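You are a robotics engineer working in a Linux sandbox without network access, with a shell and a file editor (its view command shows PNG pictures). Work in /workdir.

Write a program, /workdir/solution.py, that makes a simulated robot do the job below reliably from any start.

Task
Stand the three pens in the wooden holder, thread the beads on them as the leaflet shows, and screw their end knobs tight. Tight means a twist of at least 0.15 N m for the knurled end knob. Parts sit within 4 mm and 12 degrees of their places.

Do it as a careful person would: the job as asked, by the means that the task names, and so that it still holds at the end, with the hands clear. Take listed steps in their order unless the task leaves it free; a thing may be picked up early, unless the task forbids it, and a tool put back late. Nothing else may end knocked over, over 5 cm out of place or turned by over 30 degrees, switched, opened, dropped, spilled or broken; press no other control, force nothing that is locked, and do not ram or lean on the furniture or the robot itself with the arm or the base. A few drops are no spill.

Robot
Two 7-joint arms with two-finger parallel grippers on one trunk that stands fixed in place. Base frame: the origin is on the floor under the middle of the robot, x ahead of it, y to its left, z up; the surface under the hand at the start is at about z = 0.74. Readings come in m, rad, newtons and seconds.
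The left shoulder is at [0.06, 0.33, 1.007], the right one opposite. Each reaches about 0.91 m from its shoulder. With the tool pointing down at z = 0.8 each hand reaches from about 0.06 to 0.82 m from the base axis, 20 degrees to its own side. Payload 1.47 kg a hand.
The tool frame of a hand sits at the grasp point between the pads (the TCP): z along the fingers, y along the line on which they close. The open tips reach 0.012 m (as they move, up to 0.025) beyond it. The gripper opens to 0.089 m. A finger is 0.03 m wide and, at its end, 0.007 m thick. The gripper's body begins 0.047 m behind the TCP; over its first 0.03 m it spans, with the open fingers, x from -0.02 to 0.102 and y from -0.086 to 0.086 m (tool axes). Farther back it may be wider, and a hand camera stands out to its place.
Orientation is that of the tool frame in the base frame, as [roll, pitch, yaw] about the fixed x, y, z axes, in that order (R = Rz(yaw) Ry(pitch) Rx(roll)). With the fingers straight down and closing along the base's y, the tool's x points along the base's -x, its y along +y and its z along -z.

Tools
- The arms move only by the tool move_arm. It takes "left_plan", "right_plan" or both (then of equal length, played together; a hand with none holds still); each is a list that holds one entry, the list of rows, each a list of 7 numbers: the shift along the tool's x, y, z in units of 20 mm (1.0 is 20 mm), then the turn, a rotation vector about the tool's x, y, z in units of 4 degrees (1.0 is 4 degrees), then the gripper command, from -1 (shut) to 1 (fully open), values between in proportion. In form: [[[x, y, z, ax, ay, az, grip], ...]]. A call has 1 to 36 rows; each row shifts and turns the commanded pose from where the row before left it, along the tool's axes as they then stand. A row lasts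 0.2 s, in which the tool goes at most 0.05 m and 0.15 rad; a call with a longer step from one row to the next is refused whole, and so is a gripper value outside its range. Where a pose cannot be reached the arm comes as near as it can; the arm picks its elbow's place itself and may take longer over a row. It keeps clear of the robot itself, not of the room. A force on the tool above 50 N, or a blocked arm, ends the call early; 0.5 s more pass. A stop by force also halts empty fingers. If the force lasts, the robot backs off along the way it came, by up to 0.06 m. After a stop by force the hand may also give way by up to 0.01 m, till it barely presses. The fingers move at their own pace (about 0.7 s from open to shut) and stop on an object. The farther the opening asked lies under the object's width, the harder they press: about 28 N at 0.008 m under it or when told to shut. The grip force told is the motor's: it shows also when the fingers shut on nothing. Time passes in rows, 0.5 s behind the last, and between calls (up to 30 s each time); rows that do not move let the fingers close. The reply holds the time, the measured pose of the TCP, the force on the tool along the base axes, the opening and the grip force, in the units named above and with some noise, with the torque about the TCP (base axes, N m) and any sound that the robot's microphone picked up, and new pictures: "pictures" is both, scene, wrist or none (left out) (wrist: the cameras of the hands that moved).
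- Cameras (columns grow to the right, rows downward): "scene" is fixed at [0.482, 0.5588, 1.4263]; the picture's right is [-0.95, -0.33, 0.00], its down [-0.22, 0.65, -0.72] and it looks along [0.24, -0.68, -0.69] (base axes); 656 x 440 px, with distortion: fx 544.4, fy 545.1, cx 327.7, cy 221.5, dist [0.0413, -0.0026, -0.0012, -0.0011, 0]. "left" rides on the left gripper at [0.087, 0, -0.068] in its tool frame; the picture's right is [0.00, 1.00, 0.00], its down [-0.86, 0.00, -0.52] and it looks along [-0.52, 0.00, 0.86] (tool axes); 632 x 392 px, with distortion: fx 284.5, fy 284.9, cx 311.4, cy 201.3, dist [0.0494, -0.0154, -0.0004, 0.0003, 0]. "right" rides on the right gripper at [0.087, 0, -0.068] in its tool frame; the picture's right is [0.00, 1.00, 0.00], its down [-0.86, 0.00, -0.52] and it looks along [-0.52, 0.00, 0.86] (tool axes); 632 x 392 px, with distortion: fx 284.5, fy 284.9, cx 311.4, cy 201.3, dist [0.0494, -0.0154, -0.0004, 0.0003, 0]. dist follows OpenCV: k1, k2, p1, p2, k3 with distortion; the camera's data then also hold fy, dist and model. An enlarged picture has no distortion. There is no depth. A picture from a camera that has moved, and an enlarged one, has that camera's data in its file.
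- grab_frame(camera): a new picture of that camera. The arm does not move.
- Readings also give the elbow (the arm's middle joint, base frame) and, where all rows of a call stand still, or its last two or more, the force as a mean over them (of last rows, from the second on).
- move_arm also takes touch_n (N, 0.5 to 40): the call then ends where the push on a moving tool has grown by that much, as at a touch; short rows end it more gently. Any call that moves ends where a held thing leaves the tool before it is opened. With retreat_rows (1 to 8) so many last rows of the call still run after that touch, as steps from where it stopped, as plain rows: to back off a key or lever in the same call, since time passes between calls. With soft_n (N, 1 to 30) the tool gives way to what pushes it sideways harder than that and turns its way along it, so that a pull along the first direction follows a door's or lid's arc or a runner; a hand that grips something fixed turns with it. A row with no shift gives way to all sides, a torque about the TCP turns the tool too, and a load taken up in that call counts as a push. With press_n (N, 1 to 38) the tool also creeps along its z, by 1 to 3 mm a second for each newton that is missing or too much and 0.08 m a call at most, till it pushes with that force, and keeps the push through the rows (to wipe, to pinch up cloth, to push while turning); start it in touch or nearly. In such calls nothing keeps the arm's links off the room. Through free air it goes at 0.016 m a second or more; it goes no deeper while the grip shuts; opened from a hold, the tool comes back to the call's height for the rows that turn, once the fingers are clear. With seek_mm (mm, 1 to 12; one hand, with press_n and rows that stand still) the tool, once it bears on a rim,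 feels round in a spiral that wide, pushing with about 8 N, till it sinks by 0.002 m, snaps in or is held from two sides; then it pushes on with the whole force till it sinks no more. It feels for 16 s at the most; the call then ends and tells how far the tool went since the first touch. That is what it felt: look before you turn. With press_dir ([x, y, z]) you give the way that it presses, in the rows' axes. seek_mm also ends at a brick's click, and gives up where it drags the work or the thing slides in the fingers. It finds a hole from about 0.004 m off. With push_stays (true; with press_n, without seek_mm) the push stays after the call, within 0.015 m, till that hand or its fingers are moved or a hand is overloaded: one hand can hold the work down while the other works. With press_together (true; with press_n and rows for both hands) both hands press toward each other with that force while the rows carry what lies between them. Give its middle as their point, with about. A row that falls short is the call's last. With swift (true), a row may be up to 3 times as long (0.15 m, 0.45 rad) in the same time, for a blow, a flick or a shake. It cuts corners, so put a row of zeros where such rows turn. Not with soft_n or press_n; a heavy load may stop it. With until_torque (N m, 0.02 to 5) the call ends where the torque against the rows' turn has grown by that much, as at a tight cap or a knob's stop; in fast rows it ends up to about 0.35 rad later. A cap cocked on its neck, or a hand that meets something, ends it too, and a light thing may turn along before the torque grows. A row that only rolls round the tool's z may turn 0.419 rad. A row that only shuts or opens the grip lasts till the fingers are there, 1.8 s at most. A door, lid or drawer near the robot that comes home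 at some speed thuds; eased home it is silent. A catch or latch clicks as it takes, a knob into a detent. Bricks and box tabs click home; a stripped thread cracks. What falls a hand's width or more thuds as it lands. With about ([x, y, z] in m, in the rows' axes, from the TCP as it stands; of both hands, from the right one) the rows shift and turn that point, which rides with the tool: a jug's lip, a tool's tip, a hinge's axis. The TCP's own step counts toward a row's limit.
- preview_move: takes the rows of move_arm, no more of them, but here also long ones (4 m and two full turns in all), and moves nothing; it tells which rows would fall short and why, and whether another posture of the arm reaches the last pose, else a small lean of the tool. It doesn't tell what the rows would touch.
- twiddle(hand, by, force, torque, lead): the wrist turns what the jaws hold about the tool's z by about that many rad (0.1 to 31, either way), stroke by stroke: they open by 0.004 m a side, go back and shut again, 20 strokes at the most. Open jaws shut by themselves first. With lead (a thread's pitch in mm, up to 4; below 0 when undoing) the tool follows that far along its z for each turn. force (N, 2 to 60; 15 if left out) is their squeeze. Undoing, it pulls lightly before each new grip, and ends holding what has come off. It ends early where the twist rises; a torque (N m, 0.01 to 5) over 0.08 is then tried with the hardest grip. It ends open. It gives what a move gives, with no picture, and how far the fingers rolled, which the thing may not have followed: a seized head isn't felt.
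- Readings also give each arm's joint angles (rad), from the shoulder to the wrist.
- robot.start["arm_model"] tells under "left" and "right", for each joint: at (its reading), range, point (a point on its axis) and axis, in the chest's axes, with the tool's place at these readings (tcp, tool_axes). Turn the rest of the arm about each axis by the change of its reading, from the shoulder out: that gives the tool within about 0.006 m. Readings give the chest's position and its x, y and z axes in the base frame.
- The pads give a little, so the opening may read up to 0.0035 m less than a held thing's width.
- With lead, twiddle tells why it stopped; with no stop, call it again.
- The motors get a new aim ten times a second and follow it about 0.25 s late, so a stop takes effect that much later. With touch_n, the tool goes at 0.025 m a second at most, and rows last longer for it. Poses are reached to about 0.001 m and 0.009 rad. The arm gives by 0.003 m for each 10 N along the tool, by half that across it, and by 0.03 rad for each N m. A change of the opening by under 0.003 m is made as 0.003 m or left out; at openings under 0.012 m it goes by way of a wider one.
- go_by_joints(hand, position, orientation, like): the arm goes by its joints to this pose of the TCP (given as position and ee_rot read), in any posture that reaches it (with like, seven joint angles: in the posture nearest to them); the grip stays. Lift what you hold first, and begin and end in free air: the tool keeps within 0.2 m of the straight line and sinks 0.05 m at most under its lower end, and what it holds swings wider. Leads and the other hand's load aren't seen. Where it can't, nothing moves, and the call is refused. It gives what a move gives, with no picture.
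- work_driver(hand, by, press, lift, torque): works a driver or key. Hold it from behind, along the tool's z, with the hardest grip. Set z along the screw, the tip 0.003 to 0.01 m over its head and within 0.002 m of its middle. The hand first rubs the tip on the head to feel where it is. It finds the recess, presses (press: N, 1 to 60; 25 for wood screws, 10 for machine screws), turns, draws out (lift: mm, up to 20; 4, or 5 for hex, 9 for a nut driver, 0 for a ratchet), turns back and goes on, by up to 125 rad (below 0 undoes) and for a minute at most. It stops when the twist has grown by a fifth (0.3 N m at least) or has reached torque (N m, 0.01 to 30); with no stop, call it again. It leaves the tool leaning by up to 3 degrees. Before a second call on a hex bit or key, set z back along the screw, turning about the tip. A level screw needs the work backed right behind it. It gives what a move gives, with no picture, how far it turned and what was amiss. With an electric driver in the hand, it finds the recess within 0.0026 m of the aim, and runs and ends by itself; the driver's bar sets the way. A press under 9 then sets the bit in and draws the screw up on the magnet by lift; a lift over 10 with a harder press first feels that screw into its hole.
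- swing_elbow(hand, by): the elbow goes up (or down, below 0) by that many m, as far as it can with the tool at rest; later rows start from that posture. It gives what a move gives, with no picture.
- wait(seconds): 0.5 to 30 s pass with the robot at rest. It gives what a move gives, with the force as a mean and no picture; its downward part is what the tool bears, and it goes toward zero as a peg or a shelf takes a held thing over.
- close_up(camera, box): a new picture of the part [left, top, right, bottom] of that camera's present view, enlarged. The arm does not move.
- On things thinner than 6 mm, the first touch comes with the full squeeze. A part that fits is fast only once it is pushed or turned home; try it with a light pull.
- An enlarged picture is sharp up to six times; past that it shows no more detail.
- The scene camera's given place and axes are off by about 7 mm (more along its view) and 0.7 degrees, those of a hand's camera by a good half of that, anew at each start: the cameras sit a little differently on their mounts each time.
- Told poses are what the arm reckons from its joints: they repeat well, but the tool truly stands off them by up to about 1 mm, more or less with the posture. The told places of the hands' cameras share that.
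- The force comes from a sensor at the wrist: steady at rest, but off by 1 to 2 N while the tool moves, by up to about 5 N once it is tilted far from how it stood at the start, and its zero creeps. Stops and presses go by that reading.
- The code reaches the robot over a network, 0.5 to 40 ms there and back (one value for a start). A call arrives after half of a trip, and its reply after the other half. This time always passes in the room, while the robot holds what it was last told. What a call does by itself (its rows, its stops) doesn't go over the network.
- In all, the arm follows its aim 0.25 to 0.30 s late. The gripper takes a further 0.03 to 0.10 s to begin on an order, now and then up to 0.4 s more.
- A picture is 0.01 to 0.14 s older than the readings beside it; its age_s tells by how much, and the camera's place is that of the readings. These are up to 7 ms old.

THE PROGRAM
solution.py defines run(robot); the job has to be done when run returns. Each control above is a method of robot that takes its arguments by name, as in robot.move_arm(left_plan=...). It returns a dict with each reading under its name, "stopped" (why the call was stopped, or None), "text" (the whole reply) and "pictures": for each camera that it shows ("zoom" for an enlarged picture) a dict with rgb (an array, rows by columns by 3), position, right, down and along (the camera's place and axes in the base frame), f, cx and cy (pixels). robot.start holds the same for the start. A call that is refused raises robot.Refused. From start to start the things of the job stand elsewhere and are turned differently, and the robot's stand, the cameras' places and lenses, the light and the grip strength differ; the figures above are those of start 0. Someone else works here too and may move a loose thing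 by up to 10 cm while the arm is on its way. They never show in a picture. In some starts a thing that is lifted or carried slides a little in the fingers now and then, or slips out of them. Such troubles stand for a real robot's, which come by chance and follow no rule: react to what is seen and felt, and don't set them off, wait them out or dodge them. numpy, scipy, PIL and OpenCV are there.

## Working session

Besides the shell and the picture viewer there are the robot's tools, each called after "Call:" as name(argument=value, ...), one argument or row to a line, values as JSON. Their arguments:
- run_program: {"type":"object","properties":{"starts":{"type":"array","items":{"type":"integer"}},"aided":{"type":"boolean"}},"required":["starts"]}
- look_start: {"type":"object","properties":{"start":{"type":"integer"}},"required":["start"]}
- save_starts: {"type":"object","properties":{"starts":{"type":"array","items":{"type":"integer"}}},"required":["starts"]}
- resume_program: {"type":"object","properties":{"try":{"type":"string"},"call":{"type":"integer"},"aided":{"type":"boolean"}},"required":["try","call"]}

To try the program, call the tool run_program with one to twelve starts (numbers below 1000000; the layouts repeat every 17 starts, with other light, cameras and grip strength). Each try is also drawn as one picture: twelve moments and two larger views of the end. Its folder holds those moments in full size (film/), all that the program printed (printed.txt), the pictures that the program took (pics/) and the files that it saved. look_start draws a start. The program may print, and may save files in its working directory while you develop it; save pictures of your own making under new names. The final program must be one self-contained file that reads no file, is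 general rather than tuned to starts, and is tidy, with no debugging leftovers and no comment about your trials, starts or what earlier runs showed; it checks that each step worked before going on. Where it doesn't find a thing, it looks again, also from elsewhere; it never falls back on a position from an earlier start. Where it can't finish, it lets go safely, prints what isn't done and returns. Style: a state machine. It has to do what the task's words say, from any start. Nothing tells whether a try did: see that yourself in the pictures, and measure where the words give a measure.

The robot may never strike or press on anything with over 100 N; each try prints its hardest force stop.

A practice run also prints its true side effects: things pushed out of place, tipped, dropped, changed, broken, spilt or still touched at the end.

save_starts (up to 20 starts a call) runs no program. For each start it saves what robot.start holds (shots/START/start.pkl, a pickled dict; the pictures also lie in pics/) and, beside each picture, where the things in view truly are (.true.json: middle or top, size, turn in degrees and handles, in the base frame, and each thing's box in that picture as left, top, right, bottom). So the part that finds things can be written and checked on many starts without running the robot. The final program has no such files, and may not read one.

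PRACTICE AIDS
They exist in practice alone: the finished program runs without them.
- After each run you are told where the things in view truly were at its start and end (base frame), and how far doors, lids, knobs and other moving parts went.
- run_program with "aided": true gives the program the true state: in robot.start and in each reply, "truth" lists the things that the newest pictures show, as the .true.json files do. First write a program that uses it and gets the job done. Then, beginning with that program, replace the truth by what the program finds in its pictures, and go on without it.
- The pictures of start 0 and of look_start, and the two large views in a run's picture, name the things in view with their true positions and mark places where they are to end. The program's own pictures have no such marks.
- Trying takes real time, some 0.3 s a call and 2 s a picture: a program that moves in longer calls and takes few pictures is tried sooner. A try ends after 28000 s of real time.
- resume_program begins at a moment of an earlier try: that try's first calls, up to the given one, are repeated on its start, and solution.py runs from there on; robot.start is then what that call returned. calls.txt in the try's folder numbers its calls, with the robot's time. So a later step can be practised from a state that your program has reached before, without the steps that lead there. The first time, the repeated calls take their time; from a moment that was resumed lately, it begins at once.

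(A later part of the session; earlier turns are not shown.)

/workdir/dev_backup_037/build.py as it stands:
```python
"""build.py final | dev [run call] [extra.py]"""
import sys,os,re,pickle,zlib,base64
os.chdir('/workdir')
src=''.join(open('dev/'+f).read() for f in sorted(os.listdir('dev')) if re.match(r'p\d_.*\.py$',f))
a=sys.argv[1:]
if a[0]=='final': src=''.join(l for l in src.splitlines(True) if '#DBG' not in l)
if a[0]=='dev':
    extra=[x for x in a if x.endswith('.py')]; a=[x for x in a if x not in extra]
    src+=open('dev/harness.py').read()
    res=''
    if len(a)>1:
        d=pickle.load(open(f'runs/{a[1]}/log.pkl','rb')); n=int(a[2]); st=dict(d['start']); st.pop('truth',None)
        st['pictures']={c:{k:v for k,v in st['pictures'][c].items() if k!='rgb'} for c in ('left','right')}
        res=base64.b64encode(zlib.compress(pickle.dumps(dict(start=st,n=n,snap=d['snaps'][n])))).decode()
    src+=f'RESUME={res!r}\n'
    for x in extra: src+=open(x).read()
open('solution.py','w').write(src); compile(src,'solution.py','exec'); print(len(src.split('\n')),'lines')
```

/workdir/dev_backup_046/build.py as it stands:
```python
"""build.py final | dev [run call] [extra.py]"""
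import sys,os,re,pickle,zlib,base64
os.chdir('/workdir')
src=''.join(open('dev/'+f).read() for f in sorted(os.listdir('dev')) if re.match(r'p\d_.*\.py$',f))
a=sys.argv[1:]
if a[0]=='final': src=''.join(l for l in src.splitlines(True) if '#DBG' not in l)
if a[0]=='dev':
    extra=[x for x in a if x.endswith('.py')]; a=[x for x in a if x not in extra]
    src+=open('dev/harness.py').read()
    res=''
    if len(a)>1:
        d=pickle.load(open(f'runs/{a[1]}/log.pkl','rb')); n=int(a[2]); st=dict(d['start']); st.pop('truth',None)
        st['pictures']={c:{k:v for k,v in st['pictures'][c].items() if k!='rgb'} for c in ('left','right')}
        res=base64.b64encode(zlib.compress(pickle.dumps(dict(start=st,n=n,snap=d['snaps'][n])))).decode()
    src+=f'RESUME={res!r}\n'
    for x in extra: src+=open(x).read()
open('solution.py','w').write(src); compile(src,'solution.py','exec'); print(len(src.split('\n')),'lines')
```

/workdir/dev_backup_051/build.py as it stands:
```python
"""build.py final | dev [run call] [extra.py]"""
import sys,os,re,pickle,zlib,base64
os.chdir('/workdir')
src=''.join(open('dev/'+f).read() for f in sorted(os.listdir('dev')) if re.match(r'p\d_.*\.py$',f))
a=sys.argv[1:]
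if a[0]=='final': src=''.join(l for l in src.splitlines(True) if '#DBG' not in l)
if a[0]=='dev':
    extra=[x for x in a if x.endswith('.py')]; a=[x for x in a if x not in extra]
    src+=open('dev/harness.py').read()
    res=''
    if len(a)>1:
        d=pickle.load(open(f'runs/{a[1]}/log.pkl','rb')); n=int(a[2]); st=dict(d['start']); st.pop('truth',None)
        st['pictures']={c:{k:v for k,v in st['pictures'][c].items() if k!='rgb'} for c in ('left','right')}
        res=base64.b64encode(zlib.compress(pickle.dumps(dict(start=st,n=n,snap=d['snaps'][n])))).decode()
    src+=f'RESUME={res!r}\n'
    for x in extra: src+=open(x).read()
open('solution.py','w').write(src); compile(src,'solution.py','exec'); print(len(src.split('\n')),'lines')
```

Call:
resume_program(
  try="051_start3013",
  call=451,
  aided=true,
)

```text
start 3013: the program crashed; ended at 637 s after 15 calls; force stops 0; side effects: beading pen pink is still touched; picture: runs/059_start3013/film.png
truly, at the start (base frame, m): wooden pen holder middle [0.662, 0.021, 0.761], turned 88.0 degrees; pink bead pen middle [0.65, 0.226, 0.758], turned -2.0 degrees; white round bead middle [0.637, -0.208, 0.752], turned -89.0 degrees; red flower bead middle [0.575, -0.118, 0.752], turned -89.0 degrees; yellow round bead middle [0.697, -0.253, 0.752], turned -89.0 degrees; teal bead pen middle [0.648, 0.17, 0.758], turned -2.0 degrees; orange round bead middle [0.577, -0.255, 0.752], turned -89.0 degrees; white flower bead middle [0.696, -0.162, 0.752], turned -89.0 degrees; blue round bead middle [0.635, -0.116, 0.752], turned -89.0 degrees; purple bead pen middle [0.652, 0.282, 0.758], turned -2.0 degrees; green round bead middle [0.576, -0.163, 0.752], turned -89.0 degrees; yellow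 flower bead middle [0.637, -0.255, 0.752], turned -89.0 degrees; pink round bead middle [0.695, -0.115, 0.752], turned -89.0 degrees; knurled end knob middle [0.55, 0.286, 0.752], turned 88.0 degrees; knurled end knob middle [0.548, 0.23, 0.752], turned 88.0 degrees; knurled end knob middle [0.546, 0.174, 0.752], turned 88.0 degrees
truly, at the end (base frame, m): wooden pen holder middle [0.413, 0.019, 0.761], turned 16.0 degrees; pink bead pen middle [0.359, 0.003, 0.816], turned -103.0 degrees; white round bead middle [0.359, 0.003, 0.84], turned -51.0 degrees; red flower bead middle [0.36, 0.002, 0.856], turned -129.0 degrees; yellow round bead middle [0.36, 0.002, 0.872], turned -24.0 degrees; teal bead pen middle [0.414, 0.019, 0.816], turned -104.0 degrees; orange round bead middle [0.414, 0.018, 0.84], turned -77.0 degrees; white flower bead middle [0.415, 0.018, 0.856], turned -74.0 degrees; blue round bead middle [0.415, 0.018, 0.872], turned -173.0 degrees; purple bead pen middle [0.466, 0.035, 0.816], turned -104.0 degrees; green round bead middle [0.466, 0.035, 0.84], turned -82.0 degrees; yellow flower bead middle [0.466, 0.036, 0.856], turned -74.0 degrees; pink round bead middle [0.466, 0.036, 0.872], turned -157.0 degrees; knurled end knob middle [0.359, 0.002, 0.888], turned 29.0 degrees; knurled end knob middle [0.548, 0.23, 0.752], turned 88.0 degrees; knurled end knob middle [0.546, 0.174, 0.752], turned 88.0 degrees
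h 17.5 step 0.41 {} 100 - T 0.03/-0.16 Fz 0.7 w 13.7 g 28.0 {'pink b': -103, 'white ': -51, 'red fl': -129, 'yellow': -24, 'knurle': -6}
h 17.5 step 0.41 {} 300 - T -0.09/-0.06 Fz 1.0 w 13.7 g 27.8 {'pink b': -103, 'white ': -51, 'red fl': -129, 'yellow': -24, 'knurle': 29}
Traceback (most recent call last):
  File "solution.py", line 2115, in run
    g.stroke(17.5,-60,0.41,0); g.stroke(17.5,-60,0.41,0,until_torque=0.09)
                               ~~~~~~~~^^^^^^^^^^^^^^^^^^^^^^^^^^^^^^^^^^^
  File "solution.py", line 2111, in stroke
    s.take(h); t=s.turn(angle,step,push,**o); s.free(); print('h',h,'step',step,o,t,s.yaw())
    ~~~~~~^^^
  File "solution.py", line 2104, in take
    L=s.L; L.roll(L.twist(L.aim)-SWING); L.go(s.at(h),step=0.004,touch_n=6); L.grip(0)
                                         ~~~~^^^^^^^^^^^^^^^^^^^^^^^^^^^^^^
  File "solution.py", line 1024, in go
    raise Trouble(f'{self.name} arm: {stopped}')
<run_path>.Trouble: left arm: the pose is out of reach
```

```bash
cd /workdir && python dev/build.py final && wc -l solution.py dev/p*.py && cat dev/p7_job.py
```

```text
2081 lines
  2080 solution.py
   107 dev/p1_geom.py
   314 dev/p2_view.py
   145 dev/p3_holder.py
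   267 dev/p4_parts.py
   242 dev/p5_hand.py
   455 dev/p6_bench.py
   580 dev/p7_job.py
  4190 total


# ------------------------------------------------------------------ the job

TOUCH = 4.0                 # N
SNUG = 0.09                 # N m
TIGHT = 0.16                # N m, with a margin over the 0.15 that is asked
KNOB_GRIP = 17.5 * MM       # the TCP's height over the knob's middle, with the fingertips on the knob alone
LOW_KNOB_GRIPS = np.array([14.5, 14.0, 13.5]) * MM      # and with them on the top bead's shoulder too
SWING = 150 * DEG           # how far the wrist turns to each side
BARREL_GRIP = HOLDER_TOP + 0.03
MOST_SLIDE = 14 * MM        # how far a pen may be left to slide home by itself
BY_FLATS = 12.4 * MM        # a grip narrower than this has the barrel by its flats
CLUTTER_TOP = TABLE + 0.068
BARE_STRIP = 0.435          # the table is free of clutter up to this x
NUDGES = np.array([[0, 0, 0], [0, 0, 0], [1, 0, 0], [-1, 0, 0], [0, 1, 0], [0, -1, 0]]) * 1.3 * MM
MOST_TROUBLES = 18          # for one step


class Job(Bench):
    """The state machine. Each state is a method that gives the next state or raises Trouble."""

    def __init__(self, robot):
        super().__init__(robot)
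        self.part = None
        self.ready = False          # the holder is at the work spot and both cameras are calibrated
        self.room = None            # how far points to the left of the holder are from any thing
        self.troubles = 0
        self.doubts = []            # what could not be shown to be done

    def run(self):
        state = self.survey
        while state:
            try:
                state = state()
            except Trouble as trouble:
                print(f'Trouble: {trouble}.')
                self.troubles += 1
                state = self.recover if self.troubles <= MOST_TROUBLES else self.give_up

    # ---- the holder

    def survey(self):
        """Look over the table and learn its colour in each camera."""
        for hand in self.hands:
            hand.opening = 0.02
            self.park(hand)
            hand.go(Pose([0.54, 0.2 * hand.side, 0.99], tool_axes(0, 25 * DEG)))
            view = hand.look()
            patch = np.mgrid[0.36:0.5:0.01, -0.3:0.3:0.01, TABLE:1].reshape(3, -1).T
            hand.table = np.median(view.colours(patch), 0)
        return self.find_holder

    def find_holder(self):
        far, near = (0.58, 31), (0.42, 15)
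        for x, pitch in (near, far, (0.5, 20)) if self.ready else (far, near, (0.6, 45)):
            for hand in (self.right, self.left):
                self.use(hand)
                self.travel(hand, Pose([x, 0.08 * hand.side, 0.99], tool_axes(0, pitch * DEG)), 0.95)
                holder = spot_holder(hand.look())
                if holder:
                    self.accept_holder(holder)
                    self.holder_lost = False
                    return self.next_part if self.ready else self.fetch_holder
        raise Trouble('the holder is not in sight')

    def fetch_holder(self):
        """Set the holder down near the robot, where both hands reach it from above and from the side."""
        if self.holder_is_handy():
            return self.calibrate
        spot = self.clear_spot(self.hand, WORK_SPOT, HOLDER_SIZE,
                               (np.arange(-15, 11, 5) * MM, np.arange(-70, 71, 10) * MM))
        hand, grip, goal = self.plan_carry(spot)
        self.use(hand)
        self.calibrate_on_holder(hand, hand.outward(self.holder.p))
        hand.opening = FULL_OPENING
        self.travel(hand, (self.holder * grip).shifted(UP * 0.055))
        self.track_holder(hand)
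        hand.go((self.holder * grip).shifted(UP * 0.035))
        hand.go(self.holder * grip, step=0.005, touch_n=8)
        hand.grip(0)
        if abs(hand.width - HOLDER_SIZE[1]) > 4 * MM:
            raise Trouble('the holder is not in the fingers')
        lift = UP * 0.03
        between = Pose(0.3 * self.holder.p + 0.7 * goal.p, self.holder.R)
        hand.go(hand.aim.shifted(lift), step=0.006)
        hand.go((between * grip).shifted(lift), (goal * grip).shifted(lift), step=0.02)
        hand.move((goal * grip).shifted(-3 * MM * UP), step=0.004, touch_n=TOUCH + 2)
        hand.grip(FULL_OPENING)
        hand.rise(HOLDER_TOP + 0.06)
        self.holder = goal
        self.track_holder(hand, np.inf)
        if not self.holder_is_handy():
            raise Trouble('the holder has not come to the work spot')
        return self.calibrate

    def calibrate(self):
        """Calibrate both cameras at the work spot and tell the holder's front by its lettering."""
        ink = {1: 0.0, -1: 0.0}
        for hand in (self.hand, self.other(self.hand)):
            self.use(hand)
            for view in self.calibrate_on_holder(hand, self.row):
                aside = self.holder.local(view.eye)[1]
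                if abs(aside) > 0.08:
                    side = int(np.sign(aside))
                    ink[side] = max(ink[side], lettering(view, self.holder, side))
        print('   ink', ink)  #DBG
        if max(ink.values()) < 1.5 * min(ink.values()):
            raise Trouble('the lettering of the holder was not seen')
        if ink[1] > ink[-1]:
            self.holder = self.holder * upright([0, 0, 0], np.pi)
        # The pens go in from the near end on, so that the hand never passes one that stands.
        self.parts[:3] = sorted(self.parts[:3], key=lambda pen: self.on_axis(pen, TABLE)[0])
        self.use(self.left)
        self.room = self.room_around(self.left, self.holder.p + [0.04, 0.22, 0], holder_counts=False)
        for part in self.parts[:3]: print('   room', self.room(self.on_axis(part, 0) - np.outer([0.16, 0.2, WRIST_BACK], heading(self.row - 120 * DEG))))  #DBG
        self.ready, self.troubles = True, 0
        return self.next_part

    # ---- fetching a part

    def next_part(self):
        part = next((part for part in self.parts if not part.done), None)
        if part is not self.part:
            self.part, self.troubles = part, 0
        if part is None:
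            return self.finish
        astray = not self.parts[0].placed and not self.holder_is_handy()
        for hand in self.hands:
            if hand.held:
                self.use(hand)
                return self.lay_down if astray else self.after_pick()
        if astray:
            self.ready = False
            return self.fetch_holder
        if not part.placed:
            return self.find_part
        return self.check_turned if part.shape else self.check_pen

    def find_part(self):
        part = self.part
        for hand, point in self.lookouts(part):
            pitch = np.interp(point[0], (0.5, 0.7), (5, 20)) * DEG
            pose = hand.viewpoint(at_height(point, TABLE), hand.outward(point) / 2, 0.30, down=-0.2, pitch=pitch)
            if pose is None:
                continue
            self.use(hand)
            hand.opening = 0.02
            self.travel(hand, pose)
            hand.unwind()
            sightings = self.see_turned(hand, part, point) if part.shape else self.see_pen(hand, part)
            for part.pose, part.view in sightings:
                for taker in (hand, self.other(hand)) if part.shape else self.hands:
                    if self.grasp_for(taker, part):
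                        self.note_place(part)
                        self.use(taker)
                        return self.pick_turned if part.shape else self.pick_pen
        self.troubles += 5
        raise Trouble(f'the {part.name} is nowhere in sight and in reach')

    def pick_pen(self):
        hand, part = self.hand, self.part
        hand.opening = 0.018 if part.tried else 0.026
        self.travel(hand, hand.raised(self.grasp_for(hand, part), part.pose.p[2] + 0.04))
        self.refit_pen(hand, part)
        grasp = self.grasp_for(hand, part)
        if grasp is None:
            raise Trouble(f'the {part.name} cannot be reached')
        hand.go(grasp.shifted(UP * 0.02))
        if hand.move(grasp, step=0.004, touch_n=TOUCH + 2) and hand.pose.p[2] > grasp.p[2] + 2 * MM:
            part.tried.append(hand.azimuth(grasp))
            raise Trouble(f'the fingers met something beside the {part.name}')
        self.refit_pen(hand, part)
        hand.grip(0)
        if not 10.5 * MM < hand.width < 15 * MM:
            raise Trouble(f'the {part.name} is not in the fingers')
        held = hand.pose.inverse() * part.pose
        hand.held, part.tried = Pose(held.p * [1, 0, 1], frame_along(held.axis * [1, 0, 1], [0, 0, -1])), []
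        hand.rise(LOW_TRAVEL + 0.01)
        return self.after_pick()

    def pick_turned(self):
        hand, part = self.hand, self.part
        half = part.shape.half_width(part.pose)
        hand.opening = 2 * (half + PICK_PLAY)
        grasp, obstacles = self.turned_grasp(hand, part), self.obstacles()
        grip = grasp.shifted(-part.pose.p)
        behind = grasp.shifted(-OVERHEAD * heading(hand.azimuth(grasp)))
        overheads = [behind.shifted(-back * grasp.axis) for back in (0.035, 0.09, 0.17)]
        self.travel(hand, next((pose for pose in overheads
                                if hand.can_reach(pose) and hand.clearance(pose, obstacles) > 0.01), overheads[-1]))
        overhead = self.refit_turned(hand, part)
        if part.pose.axis[2] < 0.9:
            grip = (self.turned_grasp(hand, part) or grasp).shifted(-part.pose.p)
        part.tried.append(hand.azimuth(grip.shifted(part.pose.p)))
        print('   grasp', hand.name, round(part.tried[-1] / DEG), grip.local([0, 0, 0]) / MM, grip.axis)  #DBG
        self.travel(hand, grip.shifted(part.pose.p + UP * 0.024), TABLE + 0.05)
        self.refit_turned(hand, part, overhead)
        grasp = grip.shifted(part.pose.p)
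        hand.go(grasp.shifted(UP * 0.017), settle=0)
        stopped = hand.move(grasp, step=0.004, touch_n=TOUCH)
        short = hand.pose.p[2] - grasp.p[2] if stopped else 0.0
        # A part that is hemmed in from all sides is at last taken by the fingertips and set down in the open.
        if short > (1.5 * MM if len(part.tried) < 3 else 9 * MM):
            raise Trouble(f'the fingers met something beside the {part.name}')
        hand.grip(0)
        if not 10 * MM < hand.width < 2 * half + 2.5 * MM:
            raise Trouble(f'the {part.name} is not in the fingers')
        held = hand.pose.inverse() * part.pose
        if part.shape is not KNOB and held.axis[0] < -0.8:
            held = other_way_up(held)
        hand.held, hand.unsure, part.tried = Pose(held.p * [1, 0, 1], held.R), short > 1.5 * MM, []
        hand.rise(LOW_TRAVEL)
        return self.after_pick()

    def after_pick(self):
        """The state that suits the way in which the hand holds the part."""
        hand, part = self.hand, self.part
        axis = hand.held.axis
        if hand.unsure:
            return self.lay_down
        if part.shape is None:
            return self.stand_pen if hand is self.left and axis[0] > 0.9 and -0.45 < axis[2] < 0.06 else self.lay_down
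        if axis[2] > -0.88:
            return self.lay_down
        return self.start_knob if part.shape is KNOB else self.thread_bead

    def turned_rest(self, hand):
        """A bare spot for the held bead or knob, and the tool's axes that leave it as upright as can be."""
        shifts = np.arange(-20, 61, 10) * MM, np.arange(-30, 81, 10) * MM * hand.side
        wanted = upright([0.37, self.holder.p[1] + 0.16 * hand.side, TABLE])
        spot = self.clear_spot(hand, wanted, [0.05, 0.05], shifts).p
        axis = hand.held.axis
        tilt = np.arctan2(axis[0], -axis[2]) * (abs(axis[1]) < 0.7)
        pitch = np.clip(tilt + 2 * np.pi * (tilt < -2), -12 * DEG, 63 * DEG)
        if pitch > 25 * DEG:
            azimuth = -100 * DEG * hand.side
            self.come_sideways(hand, at_height(spot, 0.88), azimuth)
        else:
            # What tilt is left is turned to the front, from where the next grasp can take it up.
            leaning = tool_axes(0.0, pitch) @ axis
            azimuth = np.clip(-bearing(leaning), -70 * DEG, 70 * DEG) * (leaning[2] < 0.9)
        return spot, tool_axes(azimuth, pitch)

    def pen_rest(self, hand):
        """A bare spot for the held pen, and the tool's axes that leave it level and easy for the left hand."""
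        shifts = np.arange(-20, 61, 10) * MM, np.arange(0, 81, 10) * MM
        wanted = upright([0.39, self.holder.p[1] + 0.18, TABLE], 60 * DEG)
        spot = self.clear_spot(hand, wanted, [0.16, 0.05], shifts).p
        way = np.sign(hand.held.axis[0])
        azimuth = 60 * DEG if way > 0 else -120 * DEG if hand is self.left else 180 * DEG
        return spot, tool_axes(azimuth, np.clip(np.arcsin(way * hand.held.axis[2]), -0.25, 0.25))

    def lay_down(self):
        """Set the held part on the bare table, to take it anew."""
        hand, part = self.hand, self.part
        self.troubles += 1
        spot, axes = self.turned_rest(hand) if part.shape else self.pen_rest(hand)
        body = hand.held(part.shape.surface[::7] if part.shape else PEN_CORNERS)
        lowest = (np.vstack([body, [[x, 0, FINGERTIP + MM] for x in (-0.015, 0.015)]]) @ axes[2]).min()
        down = Pose(spot - at_height(axes @ body.mean(0), lowest), axes)
        self.travel(hand, down.shifted(UP * 0.05))
        hand.move(down.shifted(-MM * UP), step=0.003, touch_n=TOUCH if part.shape else 2 * TOUCH)
        # A part that has slid may be wedged behind the pads, and comes out only if they open wide.
        hand.grip(max(hand.width, 0.028 * hand.unsure) + 2 * PLAY)
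        hand.held, hand.unsure, part.near = None, False, spot
        hand.go(hand.aim.shifted(UP * 0.03), step=0.006)
        self.withdraw(hand)
        return self.next_part if self.troubles <= MOST_TROUBLES else self.give_up

    # ---- pens

    def seated_pen_pose(self, hand):
        """The tool pose with the held pen home in its hole, the hand coming from its own side.

        The barrel's corners meet those of the hole, be it held by them or by its flats. Where the wrist
        would then hang low among the other things on the table, it is turned towards the bare strip at the front.
        """
        pen = min((upright(self.on_axis(self.part, PEN_SEATED), self.row + k * 60 * DEG) for k in range(6)),
                  key=lambda pen: abs(wrap(bearing((pen * hand.held.inverse()).axis) + 115 * DEG)))
        for spin in np.arange(30 if hand.width < BY_FLATS else 0, 46, 2) * DEG:
            pose = pen * upright([0, 0, 0], spin) * hand.held.inverse()
            body, wrist = pose(np.outer((-0.18, -WRIST_BACK), UP))
            if (wrist[2] + MOST_SLIDE > CLUTTER_TOP + WRIST_RADIUS or wrist[0] < BARE_STRIP - WRIST_RADIUS
                    or self.room([body, wrist]) > WRIST_RADIUS + 0.02):
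                break
        return pose

    def beside_hole(self, part):
        """Where the left hand waits, and from where it looks, when it works on that hole."""
        azimuth = self.row - 120 * DEG
        return self.on_axis(part, 0.87) - 0.115 * heading(azimuth) + [0.05, 0, 0], azimuth

    def stand_pen(self):
        hand, part = self.hand, self.part
        depth = HOLDER_TOP - PEN_SEATED
        waiting, azimuth = self.beside_hole(part)
        self.come_sideways(hand, waiting, azimuth)
        self.track_holder(hand)
        hand.go(Pose(waiting, self.seated_pen_pose(hand).R))
        hand.lift_elbow(0.42)
        self.measure_pen(hand, part)
        if self.after_pick() != self.stand_pen:
            return self.lay_down
        part.placed = True
        hand.go(self.seated_pen_pose(hand).shifted(UP * (depth + 0.018)))
        self.measure_pen(hand, part)
        hole = self.holder * Pose(HOLES[part.hole])
        fit = Fit([hand.look(hole.p, 0.06)], hole_outline, hole, spread(2, 2, 0.1, 0.01, 1), behind_fingers)
        print('   hole', (fit.pose.p - hole.p) / MM, round(fit.share, 2), fit.count, hand.read('joint angles'))  #DBG
        if fit.count > 8 and fit.share < 0.3:
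            raise Trouble('the hole is not under the pen')
        seated = self.seated_pen_pose(hand)
        # A hand that lies nearly level stays clear of the table and lets the pen slide the last bit.
        short = np.clip(max(TABLE + 0.028 - seated([BODY_BLOCK[0], 0, BODY_BLOCK[5]])[2],
                            CLUTTER_TOP + WRIST_RADIUS - seated([0, 0, -WRIST_BACK])[2]), 0, MOST_SLIDE)
        hand.go(seated.shifted(UP * (depth + 0.003)), step=0.01)
        hand.move(seated.shifted(UP * short), step=0.003, touch_n=TOUCH)
        print('   seated', 'stopped' if hand.reading['stopped'] else None, round(short / MM), round(bearing(seated.axis) / DEG), (hand.pose.p - seated.p) / MM, hand.read('contact_force'))  #DBG
        height = hand.pose.p[2] - seated.p[2]
        if height > ON_RIM + 6 * MM or (height > short + 2 * MM and not self.rock_pen(hand, part)):
            raise Trouble(f'the {part.name} does not go into its hole')
        hand.grip(0.03)
        hand.held = None
        hand.go((hand.aim * Pose([0, 0, -0.035])).shifted(UP * 0.03), step=0.012)
        hand.go(Pose(waiting, seated.R), Pose(waiting, tool_axes(azimuth, 45 * DEG)))
        return self.check_pen

    def rock_pen(self, hand, part):
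        """With the barrel caught on the hole's rim, hold the pen loosely and circle till it slides home."""
        middle = hand.aim
        hand.grip(0.017)
        for radius in np.array([3, 4, 3, 4, 5]) * MM:
            hand.go(*[middle.shifted(radius * heading(k * np.pi / 4)) for k in range(9)], middle)
            if self.see_standing(hand, part):
                return True
        hand.grip(0)
        hand.unsure = True
        return False

    def feel_for_pen(self):
        """A pen that is not home may lean in its hole; the fingers shut over the hole to take it out."""
        hand, part = self.left, self.part
        waiting, azimuth = self.beside_hole(part)
        axes = tool_axes(azimuth, 76 * DEG)
        grip = Pose(self.on_axis(part, BARREL_GRIP) - 0.005 * axes[:, 2], axes)
        hand.opening, part.placed = 0.046, False
        hand.go(Pose(waiting, axes), grip * Pose([0, 0, -0.05]))
        hand.go(grip, step=0.005, touch_n=TOUCH + 2)
        hand.grip(0)
        hand.held, hand.unsure = hand.pose.inverse() * upright(self.on_axis(part, PEN_SEATED + ON_RIM)), True
        raise Trouble(f'the {part.name} is not in its place')

    # ---- beads and knobs

    def over_rod(self, hand, rod, gap):
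        """The tool pose that holds the part upright, with its foot that far above the rod's top."""
        axes = tool_axes(self.row)
        axis = axes @ hand.held.axis
        axes = turn(unit(np.cross(axis, UP)) * angle_between(axis, UP)) @ axes
        return Pose(rod + UP * (gap + PART_HEIGHT / 2) - axes @ hand.held.p, axes)

    def bring_over_rod(self, hand, part):
        """Bring the held part just over its rod; gives the rod's top."""
        aside = 7 * NUDGES[self.troubles % len(NUDGES)] - OVERHEAD * heading(self.row)
        self.travel(hand, self.over_rod(hand, self.on_axis(part, ROD_TOP) + aside, 0.028))
        self.track_holder(hand)
        rod = self.see_rod(hand, part) + NUDGES[part.misses % len(NUDGES)]
        for gaps, step in (((0.02, 0.008), 0.015), ((0.003,), 0.005)):
            self.measure_turned(hand, part)
            if self.after_pick() == self.lay_down:
                raise Trouble(f'the {part.name} has tipped in the fingers')
            hand.go(*[self.over_rod(hand, rod, gap) for gap in gaps], step=step)
        print('   miss', (hand.pose.p - self.over_rod(hand, rod, 0).p) / MM)  #DBG
        part.placed = True
        return rod

    def thread_bead(self):
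        hand, part = self.hand, self.part
        rod = self.bring_over_rod(hand, part)
        if hand.move(self.over_rod(hand, rod, -7 * MM), step=0.002, settle=0, touch_n=TOUCH):
            part.misses += 1
            raise Trouble(f'the {part.name} does not go onto the rod')
        home = self.over_rod(hand, self.on_axis(part, ROD_TOP), part.seat - PART_HEIGHT / 2 - ROD_TOP)
        touched = (hand.move(home.shifted(2 * MM * UP), step=0.005, settle=0, touch_n=TOUCH + 2)
                   or hand.move(home.shifted(-5 * MM * UP), step=0.0015, touch_n=TOUCH))
        print('   home', touched and touched[:20], (hand.pose.p - home.p) / MM, hand.read('contact_force'))  #DBG
        if not touched and hand.holding:
            raise Trouble(f'there is no pen under the {part.name}')
        hand.grip(2 * (part.shape.radius + PLAY))
        hand.held = None
        hand.rise(ROD_TOP + FINGERTIP + 0.025)
        return self.check_turned

    def start_knob(self):
        """Put the knob on the rod's end and turn it till its thread has taken."""
        hand, part = self.hand, self.part
        rod = self.bring_over_rod(hand, part)
        hand.move(self.over_rod(hand, rod, -6 * MM), step=0.001, settle=0, touch_n=3)
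        depth = self.over_rod(hand, rod, 0).p[2] - hand.pose.p[2]
        print('   depth', round(depth / MM, 2), (hand.pose.p - self.over_rod(hand, rod, 0).p) / MM)  #DBG
        if not (0.5 * MM < depth < 5 * MM and hand.holding and self.off_the_beads(hand, part) < 3 * MM):
            part.misses += 1
            raise Trouble('the knob does not go onto the rod')
        start = hand.aim.shifted(-0.5 * MM * UP)
        axis = upright(start(hand.held.p))
        part.turned = min(np.pi, hand.twist(start) + 130 * DEG)
        hand.go(*[axis * upright([0, 0, 0], -angle) * axis.inverse() * start
                  for angle in np.linspace(0, part.turned, 8)[1:]])
        hand.grip(2 * (KNOB.radius + PLAY))
        hand.held = None
        hand.rise(ROD_TOP + FINGERTIP + 0.025)
        return self.check_turned

    def hold_pen(self):
        """The right hand takes the barrel by its flats, so that the twist does not turn the holder."""
        hand, part = self.right, self.part
        self.use(hand)
        azimuth = self.row + 90 * DEG
        waiting = self.on_axis(part, 0.88) - 0.13 * heading(azimuth)
        hand.opening = 0.028
        self.come_sideways(hand, waiting, azimuth)
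        self.track_holder(hand)
        axes = tool_axes(azimuth, 82 * DEG)
        grip = Pose(self.on_axis(part, BARREL_GRIP) - 0.015 * axes[:, 2], axes)
        hand.go(Pose(waiting, axes), grip * Pose([0, 0, -0.04]))
        hand.go(grip, step=0.005, touch_n=TOUCH + 2)
        hand.grip(0)
        print('   keeper', hand.width, hand.read('contact_force'), hand.read('joint angles'), hand.read('elbow'))  #DBG
        if not 10 * MM < hand.width < 15 * MM:
            raise Trouble('the pen is not between the fingers')
        return self.run_down

    def on_knob(self, hand, height):
        """The tool pose at the start of a stroke, that high over the seated knob's middle."""
        point = self.part.pose.p + UP * height
        return Pose(point, tool_axes(hand.outward(point) + SWING))

    def stroke(self, height, torque):
        """Wind back, take the knob and turn it; tells whether it withstood that torque."""
        hand = self.left
        hand.roll(hand.twist(hand.aim) - SWING)
        hand.go(self.on_knob(hand, height), step=0.004, touch_n=TOUCH + 2)
        hand.grip(0)
        width = hand.width
        if abs(width - 2 * KNOB.radius) > 4 * MM:
            raise Trouble('the knob is not between the fingers')
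        turned, stopped = hand.roll(2 * SWING, push=THREAD_PITCH, until_torque=torque)
        print('   stroke', round(height / MM, 1), torque, 'turned', round(turned / DEG), round(self.part.turned + turned, 1), stopped and stopped[28:60], 'w', width, hand.width, 'z', round((hand.pose.p[2] - self.part.seat) / MM, 1), hand.read('ft_torque')[2], hand.read('contact_force'), hand.read('grasp_force'), knob_truth(self))  #DBG
        hand.grip(2 * (KNOB.radius + PLAY))
        self.part.turned += turned
        return bool(stopped) and 'torque' in stopped and width < 2 * KNOB.radius + MM

    def run_down(self):
        """The left hand turns the knob stroke by stroke till it meets the beads."""
        hand = self.hand = self.left
        part = self.part
        part.pose = upright(self.on_axis(part, part.seat))
        hand.opening = 2 * (KNOB.radius + PLAY)
        self.travel(hand, self.on_knob(hand, 0.045), 0.94)
        knob = self.see_threaded(hand, part)
        if knob is None:
            raise Trouble('the knob is not on its pen')
        ray = knob.p - hand.camera.p
        part.pose = upright(at_height(knob.p + ray * (part.seat + part.proud - knob.p[2]) / ray[2], part.seat))
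        last = part.turned + 1.6 * 2 * np.pi * THREAD_TRAVEL / THREAD_PITCH
        while part.turned < last:
            if self.stroke(KNOB_GRIP + part.proud, SNUG):
                return self.tighten_knob
        part.turned = 0.0
        raise Trouble('the knob does not run down')

    def tighten_knob(self):
        """Turn the knob home with the fingertips holding the top bead down, then try its twist."""
        for height in LOW_KNOB_GRIPS:
            self.stroke(height, TIGHT)
        if not any(self.stroke(KNOB_GRIP, TIGHT) for _ in range(3)):
            if not self.stroke(KNOB_GRIP, SNUG):
                raise Trouble('the knob does not come tight')
            self.doubts.append(f'the full twist of the {self.part.name}, on which the fingers slip')
        self.part.done = True
        self.left.rise(ROD_TOP + FINGERTIP + 0.05)
        self.park(self.left)
        self.withdraw(self.right)
        return self.next_part

    # ---- checks, troubles and the end

    def check_pen(self):
        """See whether the pen stands home in its hole."""
        hand, part = self.left, self.part
        self.use(hand)
        waiting, azimuth = self.beside_hole(part)
        if norm(hand.aim.p - waiting) > 0.012 or not hand.level:
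            self.come_sideways(hand, waiting, azimuth)
        self.track_holder(hand)
        if not self.see_standing(hand, part):
            part.near = self.on_axis(part, TABLE)
            return self.feel_for_pen
        self.withdraw(hand)
        part.done = True
        return self.next_part

    def check_turned(self):
        """See whether the bead or knob is where the leaflet has it."""
        hand, part = self.hand, self.part
        self.use(hand)
        above = self.on_axis(part, ROD_TOP + FINGERTIP + 0.025)
        if norm(hand.aim.p - above) > 0.012:
            self.travel(hand, Pose(above, tool_axes(self.row)))
        if self.see_threaded(hand, part) is None:
            part.placed, part.near, part.turned = False, self.on_axis(part, TABLE), 0.0
            raise Trouble(f'the {part.name} is not in its place')
        if part.shape is KNOB:
            return self.hold_pen
        part.done = True
        return self.next_part

    def withdraw(self, hand):
        """Bring the hand out of whatever it was doing, into free air with the fingers down."""
        if hand.opening == 0 and not hand.held:
            if hand.width > 0.05:
                hand.move(hand.aim.shifted(-0.04 * UP), step=0.004, touch_n=TOUCH + 2)
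            hand.grip(min(max(hand.width + 2.4 * PLAY, 0.028), FULL_OPENING))
        if hand.level:
            if hand.held or hand is self.left:
                hand.go(hand.aim.shifted(UP * max(0.0, (0.865 if hand.held else 0.84) - hand.aim.p[2])), step=0.008)
            if self.holder and norm((hand.aim.p - self.holder.p)[:2]) < 0.11:
                hand.back_off(0.07)
            hand.rise(0.88)
            hand.go(Pose(hand.aim.p, tool_axes(hand.azimuth(hand.aim))))
        elif self.holder and hand.clearance(hand.aim, self.obstacles()) < 0.02:
            hand.rise(ROD_TOP + FINGERTIP + 0.03)
        else:
            hand.rise(LOW_TRAVEL + 0.01)

    def recover(self):
        """Take stock after a trouble: keep what is still held, get clear, and go on from what is seen."""
        for hand in self.hands:
            if hand.held and hand.holding:
                self.part.placed = False
            elif hand.held:
                self.part.near = hand.pose(hand.held.p if self.part.shape else [0, 0, 0])
                hand.held, hand.unsure = None, False
            self.withdraw(hand)
            if self.troubles > 2 or self.other(hand).level:
                self.park(hand)
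        if not self.ready or self.holder_lost:
            return self.find_holder
        return self.next_part

    def give_up(self):
        """Set down what is held and leave the rest as it is."""
        for hand in self.hands:
            try:
                if hand.held and hand.holding:
                    self.withdraw(hand)
                    self.travel(hand, Pose([0.38, 0.2 * hand.side, LOW_TRAVEL], tool_axes(0.0)))
                    hand.move(hand.aim.shifted((TABLE + FINGERTIP - LOW_TRAVEL) * UP), step=0.003, touch_n=TOUCH)
                hand.held = None
                self.withdraw(hand)
            except Trouble as trouble:
                print(f'Trouble: {trouble}.')
        return self.finish

    def finish(self):
        """Leave the hands clear of the work and the work in plain view, and report."""
        for hand in self.hands:
            try:
                self.park(hand)
                self.park(hand, 0.63, 0.2)
            except Trouble as trouble:
                print(f'Trouble: {trouble}.')
        left_over = [part.name for part in self.parts if not part.done] + self.doubts
        print('Not done: ' + '; '.join(left_over) + '.' if left_over else 'All three pens are done.')
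        return None


def run(robot):
    Job(robot).run()
```

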